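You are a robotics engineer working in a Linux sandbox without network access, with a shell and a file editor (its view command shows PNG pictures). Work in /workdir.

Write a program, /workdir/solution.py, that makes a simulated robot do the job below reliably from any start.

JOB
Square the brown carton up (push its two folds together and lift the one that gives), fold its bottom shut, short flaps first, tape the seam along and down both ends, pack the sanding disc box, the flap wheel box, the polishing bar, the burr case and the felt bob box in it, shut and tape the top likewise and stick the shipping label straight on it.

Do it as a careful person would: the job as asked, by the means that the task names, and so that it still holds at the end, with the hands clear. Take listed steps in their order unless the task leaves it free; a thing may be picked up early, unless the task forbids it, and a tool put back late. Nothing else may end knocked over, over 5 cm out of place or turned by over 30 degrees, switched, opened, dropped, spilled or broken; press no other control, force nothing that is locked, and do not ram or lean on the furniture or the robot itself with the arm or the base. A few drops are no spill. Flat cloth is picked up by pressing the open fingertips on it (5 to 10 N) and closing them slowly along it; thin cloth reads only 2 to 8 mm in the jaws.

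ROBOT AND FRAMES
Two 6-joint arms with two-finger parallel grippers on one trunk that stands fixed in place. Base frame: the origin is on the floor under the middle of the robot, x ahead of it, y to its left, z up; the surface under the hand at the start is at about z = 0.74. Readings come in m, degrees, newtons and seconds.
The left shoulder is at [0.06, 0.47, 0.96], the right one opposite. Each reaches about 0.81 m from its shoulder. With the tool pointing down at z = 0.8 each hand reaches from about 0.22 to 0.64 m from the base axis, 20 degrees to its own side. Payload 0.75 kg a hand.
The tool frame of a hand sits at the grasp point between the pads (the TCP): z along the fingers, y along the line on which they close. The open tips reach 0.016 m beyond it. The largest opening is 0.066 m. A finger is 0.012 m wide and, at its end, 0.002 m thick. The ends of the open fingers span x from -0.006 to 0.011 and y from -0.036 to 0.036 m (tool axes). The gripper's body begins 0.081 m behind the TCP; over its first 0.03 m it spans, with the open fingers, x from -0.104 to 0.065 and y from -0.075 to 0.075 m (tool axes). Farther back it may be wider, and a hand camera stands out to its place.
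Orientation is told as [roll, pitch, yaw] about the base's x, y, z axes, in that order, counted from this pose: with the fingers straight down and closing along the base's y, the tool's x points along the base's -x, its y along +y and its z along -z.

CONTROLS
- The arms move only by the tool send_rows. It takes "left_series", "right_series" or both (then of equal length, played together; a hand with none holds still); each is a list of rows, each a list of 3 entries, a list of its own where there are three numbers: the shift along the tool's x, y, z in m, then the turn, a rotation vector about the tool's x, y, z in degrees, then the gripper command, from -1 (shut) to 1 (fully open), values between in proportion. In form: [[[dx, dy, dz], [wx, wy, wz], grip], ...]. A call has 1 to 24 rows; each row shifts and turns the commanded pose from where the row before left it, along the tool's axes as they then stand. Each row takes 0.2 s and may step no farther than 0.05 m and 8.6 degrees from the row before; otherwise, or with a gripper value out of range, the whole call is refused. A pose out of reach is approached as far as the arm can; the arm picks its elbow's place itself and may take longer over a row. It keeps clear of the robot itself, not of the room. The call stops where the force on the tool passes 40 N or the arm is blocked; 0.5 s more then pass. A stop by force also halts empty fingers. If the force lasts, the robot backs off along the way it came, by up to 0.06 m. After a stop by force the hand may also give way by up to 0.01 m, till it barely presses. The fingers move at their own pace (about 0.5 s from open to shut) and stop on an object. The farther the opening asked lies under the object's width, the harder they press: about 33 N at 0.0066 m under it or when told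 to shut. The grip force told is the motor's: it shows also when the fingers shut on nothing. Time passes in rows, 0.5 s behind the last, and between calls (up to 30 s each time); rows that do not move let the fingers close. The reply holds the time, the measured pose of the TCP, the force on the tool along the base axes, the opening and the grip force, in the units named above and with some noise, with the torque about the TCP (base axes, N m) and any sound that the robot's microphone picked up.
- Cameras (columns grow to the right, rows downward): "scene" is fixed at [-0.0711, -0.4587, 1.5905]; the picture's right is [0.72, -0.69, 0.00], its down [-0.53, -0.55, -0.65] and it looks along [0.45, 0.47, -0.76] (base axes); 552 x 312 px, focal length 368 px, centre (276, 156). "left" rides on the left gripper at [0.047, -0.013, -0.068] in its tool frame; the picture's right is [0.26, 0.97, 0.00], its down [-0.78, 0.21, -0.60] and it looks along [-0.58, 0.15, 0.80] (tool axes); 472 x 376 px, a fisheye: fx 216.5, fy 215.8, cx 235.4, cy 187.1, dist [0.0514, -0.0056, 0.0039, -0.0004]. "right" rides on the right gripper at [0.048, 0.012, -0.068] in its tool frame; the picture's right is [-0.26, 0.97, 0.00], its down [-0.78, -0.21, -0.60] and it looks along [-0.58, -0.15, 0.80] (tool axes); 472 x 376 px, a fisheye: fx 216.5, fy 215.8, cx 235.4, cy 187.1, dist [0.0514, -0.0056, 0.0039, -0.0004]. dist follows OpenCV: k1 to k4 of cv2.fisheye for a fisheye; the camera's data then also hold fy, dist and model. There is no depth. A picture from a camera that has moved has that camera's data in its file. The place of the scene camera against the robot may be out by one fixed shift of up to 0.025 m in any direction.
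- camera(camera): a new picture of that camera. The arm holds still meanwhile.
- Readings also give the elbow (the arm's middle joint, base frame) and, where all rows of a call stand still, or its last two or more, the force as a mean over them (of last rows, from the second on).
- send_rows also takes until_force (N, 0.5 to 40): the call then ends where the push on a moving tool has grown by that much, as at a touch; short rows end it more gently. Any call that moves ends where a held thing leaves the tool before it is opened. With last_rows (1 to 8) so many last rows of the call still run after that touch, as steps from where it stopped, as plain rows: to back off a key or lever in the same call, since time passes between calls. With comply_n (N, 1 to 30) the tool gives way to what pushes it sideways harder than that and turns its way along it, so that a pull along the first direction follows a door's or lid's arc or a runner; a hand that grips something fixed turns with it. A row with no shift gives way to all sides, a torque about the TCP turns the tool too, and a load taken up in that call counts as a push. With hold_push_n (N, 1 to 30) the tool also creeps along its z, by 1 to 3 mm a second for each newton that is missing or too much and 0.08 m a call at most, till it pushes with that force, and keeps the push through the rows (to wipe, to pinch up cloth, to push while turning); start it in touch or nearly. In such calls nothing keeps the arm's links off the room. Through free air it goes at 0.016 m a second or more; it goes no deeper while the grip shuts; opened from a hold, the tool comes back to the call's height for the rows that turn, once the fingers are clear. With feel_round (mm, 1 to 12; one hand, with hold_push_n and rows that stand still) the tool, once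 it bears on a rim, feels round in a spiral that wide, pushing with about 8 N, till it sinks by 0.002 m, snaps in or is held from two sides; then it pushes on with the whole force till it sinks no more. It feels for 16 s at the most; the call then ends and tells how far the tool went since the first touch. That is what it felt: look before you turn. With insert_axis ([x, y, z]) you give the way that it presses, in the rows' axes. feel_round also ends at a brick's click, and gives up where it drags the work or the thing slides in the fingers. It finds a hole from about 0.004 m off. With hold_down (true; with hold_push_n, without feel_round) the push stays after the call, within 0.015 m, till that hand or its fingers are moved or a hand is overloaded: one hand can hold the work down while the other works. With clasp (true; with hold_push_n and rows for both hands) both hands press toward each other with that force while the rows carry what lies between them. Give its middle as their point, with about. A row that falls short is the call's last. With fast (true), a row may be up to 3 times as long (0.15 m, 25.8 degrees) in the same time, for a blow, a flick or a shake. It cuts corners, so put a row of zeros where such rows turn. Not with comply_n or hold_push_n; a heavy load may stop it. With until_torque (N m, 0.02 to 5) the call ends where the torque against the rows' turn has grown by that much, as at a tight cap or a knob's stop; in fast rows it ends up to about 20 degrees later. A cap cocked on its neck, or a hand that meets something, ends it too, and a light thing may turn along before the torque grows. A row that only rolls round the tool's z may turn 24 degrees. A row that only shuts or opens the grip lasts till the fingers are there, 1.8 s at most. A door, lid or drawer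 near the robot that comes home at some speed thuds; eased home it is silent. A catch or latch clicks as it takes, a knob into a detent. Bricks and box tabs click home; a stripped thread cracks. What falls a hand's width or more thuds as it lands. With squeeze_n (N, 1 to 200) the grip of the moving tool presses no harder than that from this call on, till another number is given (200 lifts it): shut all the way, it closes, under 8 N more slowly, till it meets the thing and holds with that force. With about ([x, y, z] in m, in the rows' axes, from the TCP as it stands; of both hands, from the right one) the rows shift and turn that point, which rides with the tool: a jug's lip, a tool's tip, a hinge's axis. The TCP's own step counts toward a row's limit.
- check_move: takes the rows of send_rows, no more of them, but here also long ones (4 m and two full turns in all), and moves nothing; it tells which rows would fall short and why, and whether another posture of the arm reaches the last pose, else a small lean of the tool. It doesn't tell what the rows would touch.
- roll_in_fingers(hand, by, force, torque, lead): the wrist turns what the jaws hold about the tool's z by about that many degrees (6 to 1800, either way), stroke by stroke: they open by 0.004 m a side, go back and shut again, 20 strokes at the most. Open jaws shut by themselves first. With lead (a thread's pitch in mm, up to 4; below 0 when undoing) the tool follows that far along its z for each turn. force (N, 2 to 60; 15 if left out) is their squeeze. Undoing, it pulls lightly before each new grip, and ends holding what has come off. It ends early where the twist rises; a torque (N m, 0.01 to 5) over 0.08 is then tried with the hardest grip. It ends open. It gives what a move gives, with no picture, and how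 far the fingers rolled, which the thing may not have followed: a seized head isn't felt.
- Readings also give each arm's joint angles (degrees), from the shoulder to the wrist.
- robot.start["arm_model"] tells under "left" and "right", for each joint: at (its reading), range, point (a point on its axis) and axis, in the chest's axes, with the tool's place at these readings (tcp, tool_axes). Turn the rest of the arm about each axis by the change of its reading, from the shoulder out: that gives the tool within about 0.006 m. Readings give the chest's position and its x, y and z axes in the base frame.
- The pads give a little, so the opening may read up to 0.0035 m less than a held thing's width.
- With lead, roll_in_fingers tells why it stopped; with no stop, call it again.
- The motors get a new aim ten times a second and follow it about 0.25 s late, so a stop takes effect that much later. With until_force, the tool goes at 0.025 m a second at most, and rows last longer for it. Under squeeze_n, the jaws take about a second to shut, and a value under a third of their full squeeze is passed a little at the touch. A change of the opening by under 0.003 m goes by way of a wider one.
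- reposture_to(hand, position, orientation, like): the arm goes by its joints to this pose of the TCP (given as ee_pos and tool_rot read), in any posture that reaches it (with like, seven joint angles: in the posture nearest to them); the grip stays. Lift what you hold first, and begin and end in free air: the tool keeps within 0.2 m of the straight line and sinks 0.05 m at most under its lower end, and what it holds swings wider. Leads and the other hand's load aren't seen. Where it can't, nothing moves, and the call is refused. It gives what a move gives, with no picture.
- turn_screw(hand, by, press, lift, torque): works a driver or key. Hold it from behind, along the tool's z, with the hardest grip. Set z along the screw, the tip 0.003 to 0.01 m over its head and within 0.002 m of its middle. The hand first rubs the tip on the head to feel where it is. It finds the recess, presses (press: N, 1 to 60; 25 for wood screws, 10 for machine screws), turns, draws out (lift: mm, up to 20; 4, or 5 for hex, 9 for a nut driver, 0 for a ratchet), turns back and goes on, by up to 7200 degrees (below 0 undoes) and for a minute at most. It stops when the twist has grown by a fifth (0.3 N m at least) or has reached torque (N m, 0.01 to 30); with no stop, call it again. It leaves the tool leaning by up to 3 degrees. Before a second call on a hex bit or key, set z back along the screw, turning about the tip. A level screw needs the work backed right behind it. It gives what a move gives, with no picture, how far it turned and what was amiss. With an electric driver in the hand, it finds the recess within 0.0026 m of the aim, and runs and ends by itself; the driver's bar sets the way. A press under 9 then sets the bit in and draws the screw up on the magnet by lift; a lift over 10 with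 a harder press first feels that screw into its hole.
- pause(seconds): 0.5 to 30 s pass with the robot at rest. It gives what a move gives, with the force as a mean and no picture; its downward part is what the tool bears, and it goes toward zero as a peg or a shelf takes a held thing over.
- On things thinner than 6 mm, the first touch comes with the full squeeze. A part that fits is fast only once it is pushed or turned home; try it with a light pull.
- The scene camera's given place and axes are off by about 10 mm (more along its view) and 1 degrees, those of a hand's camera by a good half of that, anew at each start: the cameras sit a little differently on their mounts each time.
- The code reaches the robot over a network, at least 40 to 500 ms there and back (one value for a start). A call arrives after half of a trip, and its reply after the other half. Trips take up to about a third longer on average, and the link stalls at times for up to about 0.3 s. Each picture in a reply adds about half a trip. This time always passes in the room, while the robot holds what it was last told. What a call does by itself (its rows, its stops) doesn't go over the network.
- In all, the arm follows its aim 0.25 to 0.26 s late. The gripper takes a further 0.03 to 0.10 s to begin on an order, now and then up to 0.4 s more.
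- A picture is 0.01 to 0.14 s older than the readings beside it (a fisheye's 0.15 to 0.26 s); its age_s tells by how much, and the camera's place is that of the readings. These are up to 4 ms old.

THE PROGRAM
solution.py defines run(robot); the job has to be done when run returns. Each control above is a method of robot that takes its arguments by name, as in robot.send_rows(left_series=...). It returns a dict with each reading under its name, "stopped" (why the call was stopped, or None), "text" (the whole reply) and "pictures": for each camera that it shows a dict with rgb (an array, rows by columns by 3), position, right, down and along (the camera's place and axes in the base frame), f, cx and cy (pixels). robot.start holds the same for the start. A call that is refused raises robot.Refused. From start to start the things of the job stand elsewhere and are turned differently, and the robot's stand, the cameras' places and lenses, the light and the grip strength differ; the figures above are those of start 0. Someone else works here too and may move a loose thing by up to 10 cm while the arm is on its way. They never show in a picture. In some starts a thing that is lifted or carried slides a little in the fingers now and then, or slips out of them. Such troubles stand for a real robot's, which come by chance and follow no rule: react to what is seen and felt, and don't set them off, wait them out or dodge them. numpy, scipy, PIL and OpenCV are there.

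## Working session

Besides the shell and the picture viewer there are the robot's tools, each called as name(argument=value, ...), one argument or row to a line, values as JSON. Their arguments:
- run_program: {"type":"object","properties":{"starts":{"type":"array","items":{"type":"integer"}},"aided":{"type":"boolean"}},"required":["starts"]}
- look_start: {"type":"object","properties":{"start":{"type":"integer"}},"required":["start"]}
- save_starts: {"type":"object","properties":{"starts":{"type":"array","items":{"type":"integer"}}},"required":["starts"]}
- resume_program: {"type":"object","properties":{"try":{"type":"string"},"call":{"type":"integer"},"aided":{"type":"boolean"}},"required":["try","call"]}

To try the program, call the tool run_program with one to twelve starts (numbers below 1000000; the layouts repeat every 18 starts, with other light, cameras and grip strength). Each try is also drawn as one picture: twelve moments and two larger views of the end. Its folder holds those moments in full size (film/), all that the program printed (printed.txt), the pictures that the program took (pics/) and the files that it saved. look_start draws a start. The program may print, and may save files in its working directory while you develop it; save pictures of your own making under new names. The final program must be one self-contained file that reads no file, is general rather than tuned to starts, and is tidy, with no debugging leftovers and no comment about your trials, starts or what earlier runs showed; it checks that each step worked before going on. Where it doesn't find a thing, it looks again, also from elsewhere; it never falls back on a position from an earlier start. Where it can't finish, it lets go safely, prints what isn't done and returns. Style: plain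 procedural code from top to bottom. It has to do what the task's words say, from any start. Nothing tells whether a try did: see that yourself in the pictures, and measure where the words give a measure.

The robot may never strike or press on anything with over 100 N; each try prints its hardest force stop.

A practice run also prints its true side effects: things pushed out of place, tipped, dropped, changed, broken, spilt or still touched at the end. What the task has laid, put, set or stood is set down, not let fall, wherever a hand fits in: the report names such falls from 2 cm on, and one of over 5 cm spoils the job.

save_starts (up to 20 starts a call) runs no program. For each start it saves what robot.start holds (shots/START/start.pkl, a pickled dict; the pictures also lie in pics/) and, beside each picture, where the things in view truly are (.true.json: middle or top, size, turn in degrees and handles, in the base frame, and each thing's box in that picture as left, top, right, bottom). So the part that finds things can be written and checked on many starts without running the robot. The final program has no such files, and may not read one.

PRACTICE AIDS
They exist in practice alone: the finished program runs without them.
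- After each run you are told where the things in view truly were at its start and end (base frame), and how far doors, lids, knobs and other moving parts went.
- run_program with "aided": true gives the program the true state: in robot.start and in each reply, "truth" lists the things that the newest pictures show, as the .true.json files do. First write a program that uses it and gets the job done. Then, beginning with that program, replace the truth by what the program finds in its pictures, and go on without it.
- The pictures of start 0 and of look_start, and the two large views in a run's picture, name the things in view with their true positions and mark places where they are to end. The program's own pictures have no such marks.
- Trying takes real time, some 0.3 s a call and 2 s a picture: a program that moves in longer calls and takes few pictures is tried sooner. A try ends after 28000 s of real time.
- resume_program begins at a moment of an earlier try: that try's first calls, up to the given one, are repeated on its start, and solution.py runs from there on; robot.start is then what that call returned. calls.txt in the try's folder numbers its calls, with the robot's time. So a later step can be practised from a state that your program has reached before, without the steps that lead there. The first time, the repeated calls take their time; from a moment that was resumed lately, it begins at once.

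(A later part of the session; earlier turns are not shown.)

```bash
cd /workdir && cat dev/lib1.py dev/lib2.py
```

```text
import math, pickle, time
import numpy as np, cv2
from scipy.spatial.transform import Rotation as Rot
np.set_printoptions(precision=4, suppress=True, linewidth=200)
DOWN = np.diag([-1.0, 1.0, -1.0])
SH = {'left': np.array([0.06, 0.47, 0.96]), 'right': np.array([0.06, -0.47, 0.96])}
EX, EY, UP = np.eye(3)
def V(*a): return np.array(a, float)
def unit(v): v = np.asarray(v, float); return v / np.linalg.norm(v)
def rot(axis, deg): return Rot.from_rotvec(unit(axis) * math.radians(deg)).as_matrix()
def dirn(az, el=0): return rot(UP, az) @ rot(EY, -el) @ EX
def frame(z, x=None, y=None):
    z = unit(z)
    if y is not None:
        y = unit(np.asarray(y, float) - z * np.dot(y, z)); x = np.cross(y, z)
    else:
        x = unit(np.asarray(x, float) - z * np.dot(x, z)); y = np.cross(z, x)
    return np.column_stack([x, y, z])
SIGN = {'left': V(-1, 1, 1, -1, 1, -1), 'right': np.ones(6)}
QLO = V(-170, -100, 20, -172, -102, -172); QHI = V(170, 68, 172, 172, 123, 172)
class S:
    dq = {'left': V(-0.34, -0.4, -0.11, -1.32, 1.37, -4.6), 'right': V(-0.65, -0.56, -0.67, 3.13, -0.32, -2.3)}
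    base = {'left': V(8.6, 1.8, -0.3) / 1e3, 'right': V(-2.1, -5.5, -7.7) / 1e3}
def fk0(h, q):
    A = rot(UP, q[0]); e = SH[h] + A @ rot(EY, q[1] + 11.23) @ UP * 0.3059; F = A @ rot(EY, q[1] + q[2]); w = e + F[:, 2] * 0.3
    R = F @ rot(UP, q[3]) @ rot(EY, q[4]) @ rot(UP, q[5]); return w + R[:, 2] * 0.1997, R
def fk(h, q):
    p, R = fk0(h, q + S.dq[h]); return p + S.base[h], R
def ik0(h, p, R):
    w = p - 0.1997 * R[:, 2] - SH[h]
    az = math.atan2(w[1], w[0]); d = np.linalg.norm(w); a, b = 0.3059, 0.3
    if d > a + b: return []
    bend = math.acos((d * d - a * a - b * b) / (2 * a * b))
    up = math.atan2(math.hypot(w[0], w[1]), w[2]) - math.atan2(b * math.sin(bend), a + b * math.cos(bend))
    F = rot(UP, math.degrees(az)) @ rot(EY, math.degrees(up + bend))
    e = Rot.from_matrix(F.T @ R).as_euler('ZYZ', degrees=True)
    arm = [math.degrees(az), math.degrees(up) - 11.23, math.degrees(bend) + 11.23]
    return [np.r_[arm, e], np.r_[arm, (V(e[0] + 180, -e[1], e[2] + 180) + 180) % 360 - 180]]
def ik(h, p, R, near=None, branch=None):
    near = S.q[h] if near is None else near
    qs = [q - S.dq[h] for q in ik0(h, V(*p) - S.base[h], R)]
    if not qs: raise RuntimeError('out of reach %s %s' % (h, p))
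    q = qs[branch] if branch is not None else min(qs, key=lambda q: np.abs((q - near + 180) % 360 - 180).sum())
    if (q < QLO).any() or (q > QHI).any(): raise RuntimeError('limit %s %s %s' % (h, p, q))
    return q
def read_q(h, r=None):
    r = r or S.last
    q = np.delete(r[h + '_joint angles'], 2) * SIGN[h]
    return q
def pose(h): return fk(h, read_q(h))
LAG = {'left': V(0.2, 0.85, 0.45, 0.1, 0.1, 0.1), 'right': V(0.2, 1.2, 0.55, 0.1, 0.1, 0.1)}
def slack(h, q):
    p, R = fk0(h, q); a = (p - 0.1 * R[:, 2] - SH[h]) @ dirn(q[0]); b = a - 0.3059 * math.sin(math.radians(q[1] + 11.23))
    x = {'left': [1.01, 0.51, -3.02, -1.08, 0.63, 0.17], 'right': [1.09, 0.42, -1.64, -1.74, 0.72, 0.35]}[h]
    return S.dir[h] * V(0.18, x[0] + 1.7 * (a - 0.4), x[1] + 0.5 * (b - 0.3), 0.12, 0.2, 0.08) + V(0, x[2] * a + x[4], x[3] * b + x[5], 0, 0, 0)
def init(robot):
    S.robot = robot; S.last = robot.start; S.log = []; S.truth = {}
    if 'left_ee_pos' not in S.last: S.last = robot.pause(seconds=0.5)
    S.q = {h: read_q(h) for h in SH}; S.u = dict(S.q); S.dir = {h: np.zeros(6) for h in SH}
    S.grip = {h: 1.0 if S.last[h + '_grip_width'] > 0.06 else -1.0 for h in SH}
    S.push = {h: np.zeros(3) for h in SH}
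    S.at = {h: np.zeros(3) for h in SH}; S.load = {h: np.zeros(4) for h in SH}; S.gun = {}
    if 'RESUME' in globals():
        for k, v in RESUME.items(): setattr(S, k, {h: np.array(a) for h, a in v.items()})
def rows_for(h, us):
    p, R = fk0(h, S.u[h]); out = []
    for q in us:
        n, N = fk0(h, q)
        out.append([(R.T @ (n - p)).tolist(), Rot.from_matrix(R.T @ N).as_rotvec(degrees=True).tolist(), float(S.grip[h])])
        p, R = n, N
    return out
def line(a, b, n):
    w = Rot.from_matrix(a[1].T @ b[1]).as_rotvec()
    return [(a[0] + (b[0] - a[0]) * t, a[1] @ Rot.from_rotvec(w * t).as_matrix()) for t in np.arange(1, n + 1) / n]
def nsteps(a, b, step, turn=8.0):
    return max(1, math.ceil(np.linalg.norm(b[0] - a[0]) / step), math.ceil(np.degrees(Rot.from_matrix(a[1].T @ b[1]).magnitude()) / turn))
STIFF = V(160, 140, 180, 45, 100, 15)
def lean1(h, q, F, at):
    if not F.any(): return np.zeros(6)
    P = np.array([p + R @ at for p, R in (fk0(h, q + d) for d in np.eye(7, 6) * 0.01)])
    return np.degrees((P[:6] - P[6]) / math.radians(0.01) @ F / STIFF)
def lean(h, q, F): return lean1(h, q, F, S.at[h]) + lean1(h, q, UP * S.load[h][3], S.load[h][:3])
def playq(paths, push={}, **kw):
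    us = {h: [S.u[h]] for h in paths}
    F0 = dict(S.push); S.push.update({h: V(*f) for h, f in push.items()})
    for k in range(max(len(p) for p in paths.values())):
        aim = {}
        for h, p in paths.items():
            S.dir[h] = np.clip(S.dir[h] + (p[k] - S.q[h]) / 0.15, -1, 1); S.q[h] = p[k]
            aim[h] = p[k] + slack(h, p[k]) + lean(h, p[k], F0[h] + (S.push[h] - F0[h]) * (k + 1) / len(p))
        n = max(nsteps(fk0(h, us[h][-1]), fk0(h, aim[h]), 0.049, 8.4) for h in paths)
        for h in paths: us[h] += list(np.linspace(us[h][-1], aim[h], n + 1)[1:])
    for i in range(1, len(next(iter(us.values()))), 24):
        args = {h + '_series': rows_for(h, p[i:i + 24]) for h, p in us.items()}
        S.last = r = S.robot.send_rows(**args, **kw)
        for h, p in us.items(): S.u[h] = p[i:i + 24][-1]
        S.log.append(('rows', {h: list(p[i - 1:i + 24]) for h, p in us.items()}, dict(r, state={k: {h: np.array(a).tolist() for h, a in getattr(S, k).items()} for k in ('q', 'u', 'dir', 'grip', 'push', 'at', 'load', 'gun')})))
        extra = [l for l in r['text'].split('\n') if not l.startswith(('t:', 'left_', 'right_', 'chest', 'left joints', 'right joints', 'stops so far'))]
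        if extra: print('   >>', r['t'], extra)
        if 'out of reach' in r['text']: raise RuntimeError('short')
        if r['stopped']:
            for h in SH: S.q[h] = S.u[h] = read_q(h); S.dir[h] = np.zeros(6); S.push[h] = np.zeros(3)
            return r
    return r
_out = open('out.txt', 'w')
_print = print
def print(*a, **k): _print(*a, file=_out, flush=True, **k)
def solve(h, poses):
    q = S.q[h]; out = []
    for p, R in poses:
        q = ik(h, p, R, q); out.append(q)
    return out
def play(paths, **kw): return playq({h: solve(h, p) for h, p in paths.items()}, **kw)
def cmd(h): return fk(h, S.q[h])
def move(step=0.03, turn=8.0, **kw):
    goals = {h: kw.pop(h) for h in SH if h in kw}
    goals = {h: (np.array(g[0], float) if g[0] is not None else cmd(h)[0], g[1] if g[1] is not None else cmd(h)[1]) for h, g in goals.items()}
    n = max(nsteps(cmd(h), g, step, turn) for h, g in goals.items())
    return play({h: line(cmd(h), g, n) for h, g in goals.items()}, **kw)
def shift(h, d, **kw): return move(**{h: (cmd(h)[0] + V(*d), None)}, **kw)
def jmove(step=0.045, **goals):
    goals = {h: g if len(g) == 6 else ik(h, g[0], g[1], branch=g[2] if len(g) > 2 else 0) for h, g in goals.items()}
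    n = 1
    for h, g in goals.items():
        P = [fk0(h, q) for q in np.linspace(S.q[h], g, 21)]
        n = max([n] + [nsteps(a, b, step / 20, 8 / 20) for a, b in zip(P, P[1:])] + [math.ceil(np.abs(g - S.q[h]).max() / 12)])
    return playq({h: np.linspace(S.q[h], g, n + 1)[1:] for h, g in goals.items()})
def grip(n=1, **kw):
    g = {h: kw.pop(h) for h in SH if h in kw}
    S.grip.update(g); return playq({h: [S.q[h]] * n for h in g}, **kw)
def show(h, tag=''):
    r = S.last; p, R = pose(h); c = cmd(h)
    print(tag, h[0], 't', r['t'], 'p', p, 'e', np.round((p - c[0]) * 1000, 1), 'r', np.round(Rot.from_matrix(R @ c[1].T).as_rotvec(degrees=True), 1), 'F', r.get(h + '_mean force', r[h + '_ft_force']), 'w', r[h + '_grip_width'], r[h + '_grasp_force'], 'q', np.round(read_q(h)).astype(int))
def snap(c, tag=''):
    r = S.robot.camera(camera=c); S.log.append((tag, c, r)); S.truth = {t['name']: t for t in r.get('truth', [])}; return r
def carton(tag=''):
    print(tag, ' '.join('%s=%.0f' % (''.join(w[0] for w in n.split()[2:]), t['now']) for n, t in sorted(S.truth.items()) if 'now' in t and abs(t['now']) > 1.5 and n[13:] not in ('back wall',)), [(t.get('centre', t.get('top')), t['yaw'], t.get('tilt')) for n, t in S.truth.items() if n in ('brown carton', 'brown carton inside')][:1])
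def dump(): pickle.dump(S.log, open('log.pkl', 'wb'))
def run(robot):
    init(robot)
    try: main()
    except Exception:
        import traceback; print(traceback.format_exc())
    dump()
def tip(p, R, x=0.0, y=0.0): return V(*p) - R @ V(x, y, 0.016), R
def T(): S.truth = {t['name']: t for t in S.last['truth']}; return S.truth
def brief(tag=''):
    r = S.last; T()
    print(r['t'], *['%s e%s F%s' % (h[0], np.round((pose(h)[0] - cmd(h)[0]) * 1000).astype(int), np.round(r[h + '_ft_force']).astype(int)) for h in SH], end=' ')
    carton(tag)
def sind(a): return math.sin(math.radians(a))
def cosd(a): return math.cos(math.radians(a))
def tbox():
    t = T(); S.seen = getattr(S, 'seen', {})
    if 'brown carton back wall' in t:
        w = t['brown carton back wall']; a = unit(w['axis']); d = V(*w['pivot']) - w['centre']; d = unit(d - a * (a @ d))
        u = rot(a, 0.91) @ d; n = np.cross(a, u); th = 180 - w['now']
        return V(*w['centre']) - 0.00175 * n - 0.075 * (cosd(th) * u + sind(th) * n), u, a, th
    w = t['brown carton']; u = dirn(w['yaw']); n = unit((V(*t['brown carton inside']['top']) - w['centre']) * [1, 1, 0])
    return V(*w['centre']) + 0.0767 * n, u, np.cross(u, n), 90
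def look():
    snap('scene'); S.last = S.robot.pause(seconds=0.5)
def wait(s):
    S.last = S.robot.pause(seconds=s)
    if S.last.get('heard'): print('   wait heard', S.last['t'], S.last['heard'])
def pick(h, poses):
    best = None; errs = []
    for b in (0, 1):
        try:
            q0 = q = ik(h, *poses[0], branch=b); Q = [q]
            for A, B in zip(poses, poses[1:]):
                for p, R in line(A, B, nsteps(A, B, 0.03)): q = ik(h, p, R, q); Q.append(q)
        except RuntimeError as e:
            errs.append(str(e)); continue
        if len(Q) > 1 and np.abs(np.diff(Q, axis=0)).max() > 90: errs.append('wrap'); continue
        cost = b
        if best is None or cost < best[0]: best = cost, q0, np.min(Q, 0), np.max(Q, 0)
    if best is None: raise RuntimeError(errs)
    if 'MOCK' in globals(): print('pick', h, S.q[h].round(), best[1].round(), best[2].round(), best[3].round())
    return best[1]
def grid(xs, ys, zs): return [(x, y, z) for x in xs for y in ys for z in zs]
HAND = np.array(grid([-4, 8], [-35, 0, 35], [16]) + grid([-20, 18], [-50, 50], [-25]) + grid([-35, 15], [-75, -25, 25, 75], [-77, -105])
                + grid([-104, -70], [-21, 21], [-83, -128]) + grid([60], [-28, 28], [-68, -90]) + grid([-35, 35], [-35, 35], [-140, -185, -230])) / 1000
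S.box = None
S.carried = {h: np.zeros((0, 3)) for h in SH}
def spin(axis, deg):
    c, s = np.cos(np.radians(deg)), np.sin(np.radians(deg)); R = np.zeros(np.shape(deg) + (3, 3)); i, j = (axis + 1) % 3, (axis + 2) % 3
    R[..., axis, axis], R[..., i, i], R[..., j, j], R[..., j, i], R[..., i, j] = 1, c, c, s, -s
    return R
def body(h, Q):
    Q = np.atleast_2d(Q) + S.dq[h]; A = spin(2, Q[:, 0]); F = A @ spin(1, Q[:, 1] + Q[:, 2])
    elbow = SH[h] + S.base[h] + 0.3059 * (A @ spin(1, Q[:, 1] + 11.23))[:, :, 2]; wrist = elbow + 0.3 * F[:, :, 2]
    R = F @ spin(2, Q[:, 3]) @ spin(1, Q[:, 4]) @ spin(2, Q[:, 5])
    hand = wrist[:, None] + (np.vstack([HAND, S.carried[h]]) + 0.1997 * UP) @ R.transpose(0, 2, 1)
    return np.concatenate([hand, np.linspace(wrist, elbow, 7, axis=1) - 0.03 * UP], axis=1)
def clearance(Q):
    B = {h: body(h, Q.get(h, S.q[h])) for h in SH}; P = np.concatenate([B[h] for h in Q], axis=1)
    d = [P[..., 2].min(1) - 0.82, np.maximum(0.63 - P[..., 0], P[..., 2] - 1.01).min(1), np.maximum(P[..., 0] - 0.2, P[..., 2] - 0.87).min(1)]
    a, b = B['left'], B['right']
    d.append(np.sqrt(((a * a).sum(2)[:, :, None] + (b * b).sum(2)[:, None] - 2 * a @ b.transpose(0, 2, 1)).min((1, 2))) - 0.04)
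    if S.box is not None: d += [(np.abs((B[h] - S.box[0]) @ S.box[1]) - S.box[2]).max(2).min(1) for h in Q]
    return np.stack(d, 1)
def travel(**goals):
    hs = list(goals); a, b = np.array([S.q[h] for h in hs]), np.array([goals[h] for h in hs])
    def lack(way):
        Q = np.concatenate([np.linspace(p, q, 12) for p, q in zip([a] + way, way + [b])])
        c = clearance({h: Q[:, i] for i, h in enumerate(hs)})
        gone = np.r_[0, np.abs(np.diff(Q, axis=0)).max((1, 2)).cumsum()][:, None] * 0.0007
        return max(0, (np.minimum(0.02, np.minimum(c[0] + gone, c[-1] + gone[-1] - gone) - 0.004) - c).max())
    rng = np.random.default_rng(0); best = lack([]), []
    for k in range(600):
        if best[0] == 0: break
        ts = [rng.uniform(0.2, 0.8)] if k % 2 else [rng.uniform(0, 0.3), rng.uniform(0.7, 1)]
        way = [np.clip(a + (b - a) * t + (rng.normal(size=a.shape) * [12, 10, 14, 8, 10, 5] - [0, 22, 0, 0, 0, 0]) * min(1.6, 0.4 + k / 100), [-120, -60, 30, -170, -100, -170], QHI) for t in ts]
        best = min(best, (lack(way), way), key=lambda w: w[0])
    if 'MOCK' in globals() or best[0] > 0: print('travel', len(best[1]), k, round(best[0], 3))
    paths = {h: [] for h in hs}
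    for p, q in zip([a] + best[1], best[1] + [b]):
        n = max(jsteps(h, p[i], q[i]) for i, h in enumerate(hs))
        for i, h in enumerate(hs): paths[h] += list(np.linspace(p[i], q[i], n + 1)[1:])
    return playq(paths)
def jsteps(h, p, q, step=0.045):
    P = [fk0(h, k) for k in np.linspace(p, q, 11)]
    return max([nsteps(a, b, step / 10, 8 / 10) for a, b in zip(P, P[1:])] + [math.ceil(np.abs(q - p).max() / 12)])
def approach(*stages): return travel(**{h: pick(h, [s[h] for s in stages if h in s]) for h in stages[0]})
SIDE = {'left': -1, 'right': 1}
def turn90(c, u, ext0, to, way=1, lift=0.0):
    """ext0: (lo, hi) extents along v and UP about c."""
    v = np.cross(UP, u)
    def hands(c, psi, gap):
        out = {}
        for h, s in SIDE.items():
            lean_ = rot(-u, psi) @ UP
            R = frame(-s * u * cosd(42) - lean_ * sind(42), x=-lean_)
            out[h] = tip(c + s * u * (0.1135 + gap), R, -0.0035)
        return out
    S.grip.update(left=0.6, right=0.6); S.box = c, np.column_stack([u, v, UP]), V(0.114, max(np.abs(ext0[0])), ext0[1][1])
    approach(hands(c + UP * 0.10, -45 * way, 0.035), hands(c, -45 * way, 0), hands(c + UP * 0.07, 0, 0), hands(c + UP * 0.04, 45 * way, 0))
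    move(**hands(c, -45 * way, 0.02)); 
    move(**hands(c, -45 * way, 0.0), step=0.005)
    move(**hands(c, -45 * way, -0.002), step=0.001, push={h: -s * u * 4 for h, s in SIDE.items()}); brief('clasp')
    corners = np.array([v * a + UP * b for a in ext0[0] for b in ext0[1]])
    path = []
    for k in np.linspace(0, 1, 16):
        low = (corners @ rot(-u, 90 * way * k).T)[:, 2].min()
        p = c + (to - c) * k; p[2] = c[2] + ext0[1][0] - low + 0.012
        path.append(hands(p, (90 * k - 45) * way, -0.002))
    play({h: [p[h] for p in path[:8]] for h in SH}); brief('half'); snap('scene')
    play({h: [p[h] for p in path[8:]] for h in SH}); brief('turned'); print(tbox())
    p = p - UP * 0.013
    move(**hands(p, 45 * way, -0.002), step=0.004); brief('down')
    move(**hands(p, 45 * way, 0.005), step=0.002, push={h: 0 * u for h in SH})
    move(**hands(p + UP * 0.01, 45 * way, 0.035), step=0.01); brief('free'); print(tbox())
def azim(d): return math.degrees(math.atan2(d[1], d[0]))
def slide(c, yaw, to, yaw1, top):
    def hands(c, yaw, gap):
        out = {}; u = dirn(yaw)
        for h, s in SIDE.items():
            lean_ = rot(-u, -25 if s > 0 else 0) @ UP
            out[h] = tip(c + s * u * (0.1135 + gap), frame(-s * u * cosd(55) - lean_ * sind(55), x=-lean_), -0.0035)
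        return out
    S.grip.update(left=0.6, right=0.6); S.box = c, rot(UP, yaw), V(0.114, 0.079, top)
    approach(hands(c + UP * 0.05, yaw, 0.035), hands(c, yaw, 0), hands(to, yaw1, 0))
    move(**hands(c, yaw, 0.02)); move(**hands(c, yaw, 0.0), step=0.005)
    move(**hands(c, yaw, -0.002), step=0.001, push={h: -s * dirn(yaw) * 4 for h, s in SIDE.items()})
    path = [hands(c + (to - c) * k + UP * 0.008, yaw + (yaw1 - yaw) * k, -0.002) for k in np.linspace(0, 1, 10)]
    play({h: [p[h] for p in path] for h in SH}, push={h: -s * dirn(yaw1) * 4 for h, s in SIDE.items()})
    move(**hands(to, yaw1, -0.002), step=0.004)
    move(**hands(to, yaw1, 0.005), step=0.002, push={h: np.zeros(3) for h in SH})
    move(**hands(to + UP * 0.06, yaw1, 0.04), step=0.015); brief('slid'); S.box = to, rot(UP, yaw1), V(0.114, 0.079, top)
GRASP = V(-0.192, 0.0335, -0.006), frame(V(0, 0, -1), x=EX)
def held(p, G): return V(*p) + G @ S.gun.get('p', GRASP[0]), G @ S.gun.get('R', GRASP[1])
def gun_axes(s, lead): x = -UP * cosd(lead) - s * sind(lead); z = np.cross(UP, s); return np.column_stack([x, np.cross(z, x), z])
def lookat(h, target, frm):
    z = unit(V(*target) - frm); R = frame(z, x=-UP) @ rot(EY, 36)
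    return V(*frm) - R @ V(0.047, 0, -0.068), R
def gunt(tag='', use=False):
    g = T().get('red tape gun'); p, R = pose('right')
    if 'MOCK' in globals(): c, d = V(0.043, -0.017, 0.032), V(0.093 * cosd(47), -0.017, 0.093 * sind(47))
    elif not g: return
    else: c = R.T @ (g['centre'] - p); d = R.T @ (V(*g['centre']) - g['handles'][0])
    tilt = math.degrees(math.atan2(d[2], d[0])); M = frame(V(sind(tilt), 0, -cosd(tilt)), y=-EY); t = V(-0.143, 0.0505, 0) - M @ c
    if use: S.gun = dict(p=t, R=M); S.at['right'] = -M.T @ t; S.load['right'] = np.r_[M.T @ (V(-0.12, 0.05, 0) - t), 4.5]
    if 'MOCK' not in globals(): print(S.last['t'], tag, 'tilt %.1f swing %.1f' % (tilt, math.degrees(math.asin(unit(d)[1])) + 10.4), t.round(3), S.last['right_grip_width'], 'e', np.round((p - cmd('right')[0]) * 1000), 'F', S.last['right_ft_force'])
```

```bash
cd /workdir && for f in e6 e7 e8 e14 e17 e18 e19 e20 e21; do echo "### $f"; cat dev/$f.py; done
```

```text
### e6
def main():
    c = {t['name']: t for t in S.robot.start['truth']}['brown carton']
    u = dirn(c['yaw']); v = np.cross(UP, u); o = V(*c['centre'][:2], 0.742) - 0.11 * u
    def L(a, z, t): R = frame(u * math.sin(math.radians(t)) - UP * math.cos(math.radians(t)), x=v); return tip(o + a * u + z * UP, R)
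    def Rr(a, z, t, finger=1):
        R = frame(-u * math.sin(math.radians(t)) - UP * math.cos(math.radians(t)), x=-v); return tip(o + a * u + z * UP, R, 0, -0.033 * finger)
    S.grip['left'] = -1
    jmove(left=L(-0.012, 0.09, 28), right=Rr(0.382, 0.09, 15))
    move(left=L(-0.012, 0.012, 28), right=Rr(0.382, 0.012, 15))
    move(left=L(-0.012, 0.0, 28), right=Rr(0.382, 0.003, 15), step=0.003); brief()
    move(right=Rr(0.358, 0.003, 15), step=0.004); brief()
    move(left=L(-0.012, 0.0, 28), right=Rr(0.356, 0.003, 15), step=0.0005, push={'left': 14 * u, 'right': -14 * u}); brief()
    def arc(a, r=0.15): return 0.22 + r * math.cos(math.radians(a)), r * math.sin(math.radians(a))
    for a, f, t in [(4, 14, 15), (7, 14, 15), (12, 10, 15), (20, 6, 15), (35, 3, 15), (60, 2, 15)]:
        x, z = arc(a)
        move(left=L(-0.012, 0.0, 28), right=Rr(x - 0.012, z - 0.002, t), step=0.002 + a / 5000, push={'left': f * u, 'right': -f * u}); brief(a)
    snap('scene'); snap('right')
    if T()['brown carton back wall']['now'] > 160: return
    move(left=L(-0.012, 0.006, 34), step=0.003); brief()
    s = 0.10
    for a, tl, dz in [(65, 38, 0.003), (85, 46, 0.006), (98, 50, 0.01)]:
        x, z = arc(a)
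        move(left=L(s, 0.008, tl), right=Rr(x + s, z - dz, 15), step=0.012); brief(a)
    move(right=Rr(x + s, z - 0.016, 10), step=0.003); brief()
    snap('scene')
    move(left=L(s - 0.09, 0.04, 50)); brief()
    move(left=L(-0.12, 0.14, 40)); brief()
    x0 = x + s - 0.065 - arc(98)[0]
    for a in [110, 120, 110, 98, 110, 130, 120, 110, 98, 120, 140, 130, 120, 110, 98]:
        x, z = arc(a)
        move(right=Rr(x + x0, z - 0.003, 0, -1), step=0.012, push={'right': 0 * u}); brief(a)
        if a == 140: snap('scene')
    shift('right', [0, 0, 0.03], step=0.005); brief()
    S.last = S.robot.pause(seconds=3); brief()
    snap('scene')
### e7
def main():
    snap('scene')
    def free():
        shift('right', [0, -0.01, 0.03], step=0.01); brief('lifted')
        shift('right', [0, -0.01, 0.02], step=0.005); brief('lifted')
        shift('right', [0, -0.01, 0.03], step=0.005); brief('lifted')
        S.last = S.robot.pause(seconds=3); brief()
    S.last = S.robot.pause(seconds=20); brief()
    free()
    snap('scene')
### e8
def main():
    look(); c, u, a, th = tbox(); print(c, u, a, th)
    shift('right', [0, -0.1, 0.02])
    u = unit(u * [1, 1, 0])
    turn90(c, u, [(-0.124, 0.124), (-0.0785, 0.0785)], V(0.37, 0.03, 0))
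    look(); c, u, a, th = tbox(); u = unit(u * [1, 1, 0]); v = np.cross(UP, u)
    def hands(b, el, r=0.047, off=0.0035):
        out = {}
        for h, s in SIDE.items():
            R = frame(-s * u * cosd(el) - UP * sind(el), x=-UP)
            out[h] = tip(c + UP * (0.044 + r * cosd(b) + off * sind(b)) + s * u * (0.11 - r * sind(b) + off * cosd(b)), R, -0.0035 if b < el else 0.0085)
        return out
    move(**hands(-35, 30))
    def go(*bs):
        path = [hands(b, min(55, 30 + max(b, 0) * 0.3)) for b in bs]
        play({h: [p[h] for p in path] for h in SH}); brief(bs[-1])
    go(*range(-30, 46, 5)); go(*range(50, 91, 5)); go(95, 100, 105); go(110, 115, 120); go(125, 130, 135)
    snap('scene'); snap('right')
    go(*range(130, 39, -10)); look(); brief()
    go(*range(50, 136, 5)); wait(10); go(*range(130, 39, -10))
    go(*range(50, 136, 5)); wait(20); go(*range(130, 39, -10))
    snap('scene'); snap('right'); snap('left')
### e14
def boxnow(c0=None, yaw=None):
    look(); c, u, a, th = tbox()
    if 'MOCK' in globals() and yaw: c, u = c0, dirn(yaw)
    u = unit(u * [1, 1, 0]); print(c, azim(u), th); return c, u, np.cross(UP, u)
def fails(name, least): return 'MOCK' not in globals() and T()['brown carton ' + name]['now'] < least
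def long_flaps(c, u, v):
    def flap(s, b, r, off=0.0025): return c + UP * (0.0485 + r * cosd(b) + off * sind(b)) + s * v * (0.075 - r * sind(b) + off * cosd(b))
    def along(s, el, roll): return rot(u, -roll) @ frame(-s * u * cosd(el) - UP * sind(el), x=-UP)
    def near(b, up=0.0):
        low = c[2] + 0.040
        p = flap(-1, b, 0.053) + 0.066 * u; roll = math.degrees(math.asin(min(1, (p[2] - low) / 0.066)))
        if b < 36:
            roll = np.interp(b, [0, 35], [35, 54]); p = flap(-1, b, 0.075) + 0.066 * u
            p -= (p[2] - low - 0.066 * sind(roll)) / cosd(roll) * (v * sind(roll) + UP * cosd(roll))
        return tip(p + UP * up, along(1, 50, roll), 0.0085, 0.033)
    def held_down(roll, y): return tip(flap(-1, 90, 0.05) + 0.066 * u, along(1, 50, roll), 0.0085, y)
    def short(back, out=0.0): return tip(c - (0.072 + 0.7 * back) * u + (0.0785 + out) * v + UP * (0.037 + back), along(-1, 58, 0), 0.0085, 0.0165)
    def far(b): return tip(flap(1, b, 0.056) - 0.0 * u, along(-1, 40, 25 - b / 6), 0.0085)
    def hold(b): return tip(flap(-1, b, 0.045) + 0.01 * u, along(1, 50, -15), 0.0085)
    wait(4); move(right=hold(-10), push={'right': 0 * v}, step=0.02)
    S.grip.update(left=-1, right=-1)
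    move(left=(cmd('left')[0] + v * 0.04, None), right=hold(10))
    play({'right': [hold(b) for b in range(20, 91, 10)]}); move(right=hold(90), push={'right': -12 * UP}); brief()
    move(left=far(-30)); brief()
    for bs in [range(-20, 31, 5), range(35, 61, 5), range(65, 91, 5)]:
        play({'left': [far(b) for b in bs]}, push={'left': -6 * (v * cosd(bs[-1]) + UP * sind(bs[-1])), 'right': 4 * v * cosd(bs[-1]) - 12 * UP}); brief(bs[-1])
    wait(8); snap('scene')
    move(**{h: (cmd(h)[0] + UP * 0.07 - s * v * 0.03, None) for h, s in SIDE.items()}, step=0.01, push={h: np.zeros(3) for h in SH}); brief()
def main():
    c, u, v = boxnow(); C = V(0.345, -0.008, c[2]), -28
    long_flaps(c, u, v)
    c, u, v = boxnow()
    slide(c, azim(u), *C, 0.11)
    c, u, v = boxnow(*C)
    S.grip.update(left=1, right=1)
    R = frame(u * sind(40) - UP * cosd(40), x=-u)
    roller = V(0.514, -0.2655, 0.770); G = np.eye(3)
    approach(dict(left=tip(c - 0.07 * u + UP * 0.15, R, 0.0085), right=held(roller + UP * 0.1, G)), dict(right=held(roller, G)))
    move(left=tip(c - 0.07 * u + UP * 0.052, R, 0.0085), step=0.007, push={'left': -8 * UP}); brief('hold')
    if 'MOCK' not in globals() and T()['brown carton back bottom flap']['now'] < 80: return
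    move(right=held(roller, G), step=0.015); grip(right=-1, n=3, squeeze_n=16); look(); gunt()
    move(right=held(roller + UP * 0.1 + EX * 0.025, G), step=0.01); gunt()
    move(right=held(roller + UP * 0.19 + EX * 0.06, G), step=0.01); gunt(); grip(right=-1, n=3, squeeze_n=200); gunt(use=True)
    def at(a, z, lead): return held(c + u * a + UP * z - 0.005 * v, gun_axes(-u, lead))
    move(right=(V(0.38, -0.2, 1.05), None))
    move(right=at(0.16, 0.02, 0)); gunt(use=True)
    move(right=at(0.135, 0.0, -6), step=0.01); gunt()
    move(right=at(0.1255, 0.0, -6), step=0.002, push={'right': -3 * u}); gunt(); brief()
    move(right=at(0.1255, 0.048, -3), step=0.005); gunt()
    play({'right': [at(0.1135 + 0.012 * cosd(k), 0.050 + 0.012 * sind(k), -3 + k * 10 / 90) for k in range(15, 91, 15)]}, push={'right': -4 * UP}); gunt()
    move(right=at(0.04, 0.062, 7), step=0.006); gunt(); brief(); snap('left'); snap('scene')
    move(left=(cmd('left')[0] + UP * 0.02, None), step=0.004, push={'left': 0 * u}); brief('left up')
    move(left=(cmd('left')[0] + UP * 0.02 - u * 0.06, None))
    jmove(left=pick('left', [lookat('left', c - u * 0.11 + UP * 0.02, c - u * 0.2 + v * 0.2 + UP * 0.06)])); brief(); snap('left')
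    move(right=at(-0.11, 0.062, 40), step=0.006); gunt(); brief(); snap('left'); snap('scene')
    play({'right': [at(-0.1135 - 0.012 * sind(k), 0.050 + 0.012 * cosd(k), 40 + k * 12 / 90) for k in range(15, 91, 15)]}, push={'right': 2 * u}); gunt(); brief()
    move(right=at(-0.1255, -0.01, 52), step=0.005); gunt(); brief(); snap('left')
    for k in (1, 2, 3, 4):
        move(right=at(-0.1255 - 0.003 * k, -0.01 - 0.002 * k, 52 - 8 * k), step=0.01); gunt(); brief(); snap('left')
### e17
def main():
    c, u = V(0.3421, -0.0119, 0.864), dirn(-28); v = np.cross(UP, u)
    S.gun['p'] = S.gun['p'] + V(0.0025, 0, 0)
    def at(a, z, lead): return held(c + u * a + UP * z - 0.002 * v, gun_axes(-u, lead))
    def go(a, z, lead, fu, fz, step=0.005):
        move(right=at(a, z, lead), step=step, push={'right': fu * u + fz * UP})
        p, R = fk('right', S.q['right'] + lean1('right', S.q['right'], S.push['right'], S.at['right'])); d = p + R @ S.at['right'] - c
        print(S.last['t'], 'aim', np.round(V(d @ u, d @ v, d[2]) * 1000))
    move(left=(None, None), push={'left': -12 * UP})
    go(0.1255, 0.01, -6, -3, 0); go(0.1255, 0.012, -6, -7.5, 0, 0.0005); go(0.1255, 0.03, -6, -7.5, 0); go(0.1255, 0.046, -6, -7.5, 0)
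    go(0.11, 0.054, -6, -4, 0); go(0.092, 0.062, -6, 0, 0); go(0.090, 0.062, -6, 0, -7, 0.0005)
    for a in (0.08, 0.07, 0.06, 0.05, 0.04): go(a, 0.062, -6 + (0.09 - a) * 200, 0, -7)
    brief()
    move(left=(cmd('left')[0] + UP * 0.02, None), step=0.004, push={'left': 0 * u}); brief('left up')
    move(left=(cmd('left')[0] + UP * 0.02 - u * 0.06, None))
    def side(a, out, up): return tip(c + a * u + (0.055 + out) * v + UP * (0.05 + up), frame(-v * cosd(35) - UP * sind(35), x=-UP), 0.0085)
    jmove(left=pick('left', [side(-0.1, 0.06, 0.04)])); move(left=side(-0.03, 0.0, 0.02)); move(left=side(-0.03, 0, 0), step=0.005, push={'left': -12 * UP}); brief()
    for a in np.linspace(0.02, -0.105, 6): go(a, 0.062, 4 + (0.04 - a) * 280, 0, -7)
    go(-0.118, 0.05, 50, 0, -3.5); go(-0.128, 0.036, 55, 0, 0); brief()
    go(-0.1255, 0.035, 58, 4, 0, 0.001); go(-0.1255, 0.034, 58, 8, 0, 0.0005); brief(); go(-0.1255, 0.02, 58, 8, 0); go(-0.1255, 0.0, 58, 8, 0); go(-0.1255, -0.01, 58, 8, 0); brief(); snap('scene')
    go(-0.1255, -0.012, 55, 0, 0, 0.0005)
    go(-0.18, -0.0, 35, 0, 0, 0.01); move(right=at(-0.18, 0.09, 5), left=side(-0.03, 0.08, 0.05), push={'left': 0 * u}); snap('scene'); gunt()
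    jmove(left=pick('left', [lookat('left', c - u * 0.11 + UP * 0.02, c - u * 0.21 + v * 0.16 + UP * 0.09)])); brief(); snap('left')
    jmove(left=pick('left', [(c + u * 0.13 + v * 0.07 + UP * 0.1, frame(V(0.4, -0.4, -0.6), x=V(1, 0.3, 0)))])); snap('left')
### e18
def main():
    look(); c, u, a, th = tbox(); u = unit(u * [1, 1, 0]); v = np.cross(UP, u); print(c, azim(u))
    def flap(s, b, r, off=0.0025): return c + UP * (0.0485 + r * cosd(b) + off * sind(b)) + s * v * (0.075 - r * sind(b) + off * cosd(b))
    def wedge(z, a=0.004): return tip(c + 0.027 * v + a * u + UP * z, frame(-UP, x=-v), 0.0025)
    def near(b): return tip(flap(-1, b, 0.058), frame((v * cosd(35) - u * sind(35)) * cosd(40) - UP * sind(40), x=-UP), -0.0035 if b < 40 else 0.0085)
    def far(b): return tip(flap(1, b, 0.056), rot(u, b / 6 - 25) @ frame(u * cosd(40) - UP * sind(40), x=-UP), 0.0085)
    def more(tag): brief(tag); print('     ', *[(S.u[h] - read_q(h)).round(1) for h in SH])
    move(**{h: (cmd(h)[0] + s * u * 0.07 + UP * 0.03, None) for h, s in SIDE.items()})
    S.grip.update(left=1, right=-1); S.box = c, np.column_stack([u, v, UP]), V(0.114, 0.079, 0.124)
    approach(dict(left=wedge(0.09, -0.16), right=near(-25)), dict(left=wedge(0.075)), dict(left=wedge(0.035), right=near(90)))
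    move(left=wedge(0.075)); move(left=wedge(0.065), step=0.02); more(65)
    for z in (0.055, 0.045, 0.036): move(left=wedge(z), step=0.005); more(z)
    snap('right'); snap('left')
    for bs in [range(-20, 1, 5), range(5, 16, 5), range(20, 31, 5), range(35, 46, 5), range(50, 66, 5), range(70, 91, 5)]:
        play({'right': [near(b) for b in bs]}, push={'right': 2 * (v * cosd(bs[-1]) - UP * sind(bs[-1]))}); more(bs[-1])
    move(right=near(90), push={'right': -6 * UP}); snap('scene')
    move(left=wedge(0.08), step=0.02); move(left=wedge(0.15, -0.1), step=0.02); more('out'); S.grip['left'] = -1
    jmove(left=pick('left', [(far(-30)[0] + UP * 0.05, far(-30)[1]), far(-30), far(90)])); move(left=far(-30))
    for bs in [range(-20, 1, 5), range(5, 16, 5), range(20, 31, 5), range(35, 61, 5), range(65, 91, 5)]:
        play({'left': [far(b) for b in bs]}, push={'left': -2 * (v * cosd(bs[-1]) + UP * sind(bs[-1]))}); more(bs[-1])
    snap('scene')
### e19
def main():
    look(); c, u, a, th = tbox(); u = unit(u * [1, 1, 0]); v = np.cross(UP, u); print(c, azim(u))
    def flap(s, b, r, off=0.0025): return c + UP * (0.0485 + r * cosd(b) + off * sind(b)) + s * v * (0.075 - r * sind(b) + off * cosd(b))
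    def wedge(z, a=0.0): return tip(c + 0.027 * v + a * u + UP * z, frame(-UP, x=-v), 0.0025)
    def near(b): return tip(flap(-1, b, 0.046), frame(v * cosd(48) - UP * sind(48), y=-UP), 0.0025, -0.034)
    def far(b): return tip(flap(1, b, 0.056), rot(u, b / 6 - 25) @ frame(u * cosd(40) - UP * sind(40), x=-UP), 0.0085)
    def spread(b): return {h: tip(flap(-s, b, 0.058, -0.003), rot(u, s * (b + 20) * 0.3) @ frame(-s * u * cosd(60) - UP * sind(60), x=-UP), 0.0085) for h, s in SIDE.items()}
    def more(tag): brief(tag); print('      ', *[(S.u[h] - read_q(h)).round(1) for h in SH])
    move(**{h: (cmd(h)[0] + s * u * 0.07 + UP * 0.03, None) for h, s in SIDE.items()})
    S.grip.update(left=-1, right=-1); S.box = c, np.column_stack([u, v, UP]), V(0.114, 0.079, 0.124)
    up = {h: (p + UP * 0.04, R) for h, (p, R) in spread(15).items()}
    approach(up, spread(15), spread(-80)); move(**spread(15))
    for bs in (range(10, -21, -5), range(-25, -51, -5), range(-55, -81, -5)):
        play({h: [spread(b)[h] for b in bs] for h in SH}, push={h: -4 * (s * v * cosd(bs[-1]) - UP * sind(bs[-1])) for h, s in SIDE.items()}); more(bs[-1])
    snap('scene')
    play({h: [spread(b)[h] for b in range(-70, 16, 10)] for h in SH}, push={h: 0 * u for h in SH}); more('rest'); move(**up)
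    look(); c, u, a, th = tbox(); u = unit(u * [1, 1, 0]); v = np.cross(UP, u); print(c, azim(u))
    S.grip.update(left=1, right=1); S.box = c, np.column_stack([u, v, UP]), V(0.114, 0.13, 0.124)
    approach(dict(left=wedge(0.09, -0.16), right=near(-60)), dict(left=wedge(0.075)), dict(left=wedge(0.035), right=near(90)))
    move(left=wedge(0.075)); move(left=wedge(0.034), step=0.006); more('wedge')
    for bs in [range(-55, 1, 5), range(5, 16, 5), range(20, 31, 5), range(35, 46, 5), range(50, 66, 5), range(70, 91, 5)]:
        play({'right': [near(b) for b in bs]}, push={'right': 5 * (v * cosd(bs[-1]) - UP * sind(bs[-1]))}); more(bs[-1])
    move(right=near(90), push={'right': -7 * UP}); snap('scene')
    move(left=wedge(0.08), step=0.02); move(left=wedge(0.15, -0.1), step=0.02); more('out'); S.grip['left'] = -1
    jmove(left=pick('left', [(far(-60)[0] + UP * 0.03 - 0.13 * u, far(-60)[1]), far(-60), far(90)])); move(left=far(-60))
    for bs in [range(-55, 1, 5), range(5, 16, 5), range(20, 31, 5), range(35, 61, 5), range(65, 91, 5)]:
        play({'left': [far(b) for b in bs], 'right': [near(90)] * len(bs)}, push={'left': -5 * (v * cosd(bs[-1]) + UP * sind(bs[-1])), 'right': 4 * v * cosd(bs[-1]) - 7 * UP}); more(bs[-1])
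    snap('scene')
### e20
def lab(tag):
    t = T().get('shipping label'); r = S.last
    print(r['t'], tag, t and (t['centre'], t['yaw'], t['tilt'], t['foot_top_z'], t['size']), 'tip', pose('left')[0] + 0.016 * pose('left')[1][:, 2], r['left_grip_width'], r['left_ft_force'], r['left_ft_torque'])
def main():
    look(); c, u, a, th = tbox(); u = unit(u * [1, 1, 0]); v = np.cross(UP, u); print(c, azim(u))
    S.box = c, np.column_stack([u, v, UP]), V(0.114, 0.079, 0.052)
    e = V(0.428, 0.395, 0.815); d = EX
    def pinch(p, d, el): return tip(p, frame(d * cosd(el) - UP * sind(el), y=UP), 0.0025)
    S.grip['left'] = -0.2
    approach(dict(left=pinch(e - 0.03 * d, d, 20)), dict(left=pinch(e + UP * 0.15, d, 20)), dict(left=pinch(c - 0.031 * u + 0.04 * v + UP * 0.055, u, 25)))
    roller = V(0.514, -0.2655, 0.770); G = np.eye(3); S.gun = {}
    move(right=(V(0.3, -0.1, 1.15), None)); move(right=held(roller + UP * 0.22 + EX * 0.05, G))
    move(right=held(roller + UP * 0.15 + EX * 0.06, G), step=0.01); grip(right=-1, n=2, squeeze_n=12)
    play({'right': [held(roller + UP * 0.192 * sind(k) + EX * 0.192 * (1 - cosd(k)), G) for k in range(45, -1, -3)]}); print(T().get('red tape gun'))
    S.load['right'] = np.zeros(4); S.at['right'] = np.zeros(3)
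    grip(right=1, n=3, squeeze_n=200); move(right=held(roller + UP * 0.2, G)); look(); print(T().get('red tape gun'))
    snap('left'); move(left=pinch(e + 0.014 * d, d, 20), step=0.008); lab('in'); snap('left')
    grip(left=-1, n=3); lab('shut'); snap('left')
    move(left=pinch(e + 0.0 * d + UP * 0.01, d, 20), step=0.004); lab('pull')
    move(left=pinch(e - 0.02 * d + UP * 0.03, d, 20), step=0.005); lab('pull'); snap('scene')
    move(left=pinch(e - 0.05 * d + UP * 0.08, d, 20), step=0.01); lab('pull'); snap('left')
    move(left=pinch(e - 0.05 * d + UP * 0.2, d, 20)); move(left=pinch(c - 0.031 * u + 0.04 * v + UP * 0.14, u, 25)); lab('over')
    jmove(right=pick('right', [lookat('right', c + UP * 0.08, c - 0.16 * v + UP * 0.12 + 0.02 * u)])); snap('right'); snap('scene')
    for z in (0.11, 0.09, 0.075, 0.06):
        move(left=pinch(c - 0.031 * u + 0.04 * v + UP * z, u, 25), step=0.005); lab(z); snap('right')
### e21
def lab(tag):
    t = T().get('shipping label'); r = S.last
    print(r['t'], tag, t and (t['centre'], t['yaw'], t['tilt'], t['foot_top_z']), np.round((pose('right')[0] - cmd('right')[0]) * 1000), r['right_ft_force'], (S.u['right'] - read_q('right')).round(1), tbox()[0])
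def main():
    look(); c, u, a, th = tbox(); u = unit(u * [1, 1, 0]); v = np.cross(UP, u); print(c, azim(u))
    def pinch(a, z, el): return tip(c + a * u + 0.04 * v + UP * z, frame(u * cosd(el) - UP * sind(el), y=UP), 0.0025)
    def press(a, z): return tip(c + a * u + 0.04 * v + UP * z, frame(unit(v - 0.3 * u) * cosd(55) - UP * sind(55), x=-UP), 0.0085)
    S.grip["right"] = -1
    jmove(right=pick('right', [press(0.025, 0.1)])); move(right=press(0.025, 0.052), step=0.007); move(right=press(0.025, 0.05), push={'right': -5 * UP}); lab('pressed')
    move(right=press(0.0, 0.05), step=0.005); lab('wiped')
    S.grip['left'] = -0.7; move(left=pinch(-0.031, 0.063, 25), step=0.001); lab('open')
    move(left=pinch(-0.06, 0.063, 25), step=0.004); lab('back'); S.grip['left'] = 1
    move(left=pinch(-0.12, 0.13, 35)); lab('away'); snap('left')
    move(right=press(-0.04, 0.05), step=0.005); lab('wiped'); snap('left')
    move(right=press(0.04, 0.05), step=0.005); lab('wiped')
    move(right=press(0.04, 0.12), push={'right': 0 * u}); lab('up'); snap('left'); S.grip['right'] = 1
    move(right=press(0.05, 0.16)); snap('right')
```

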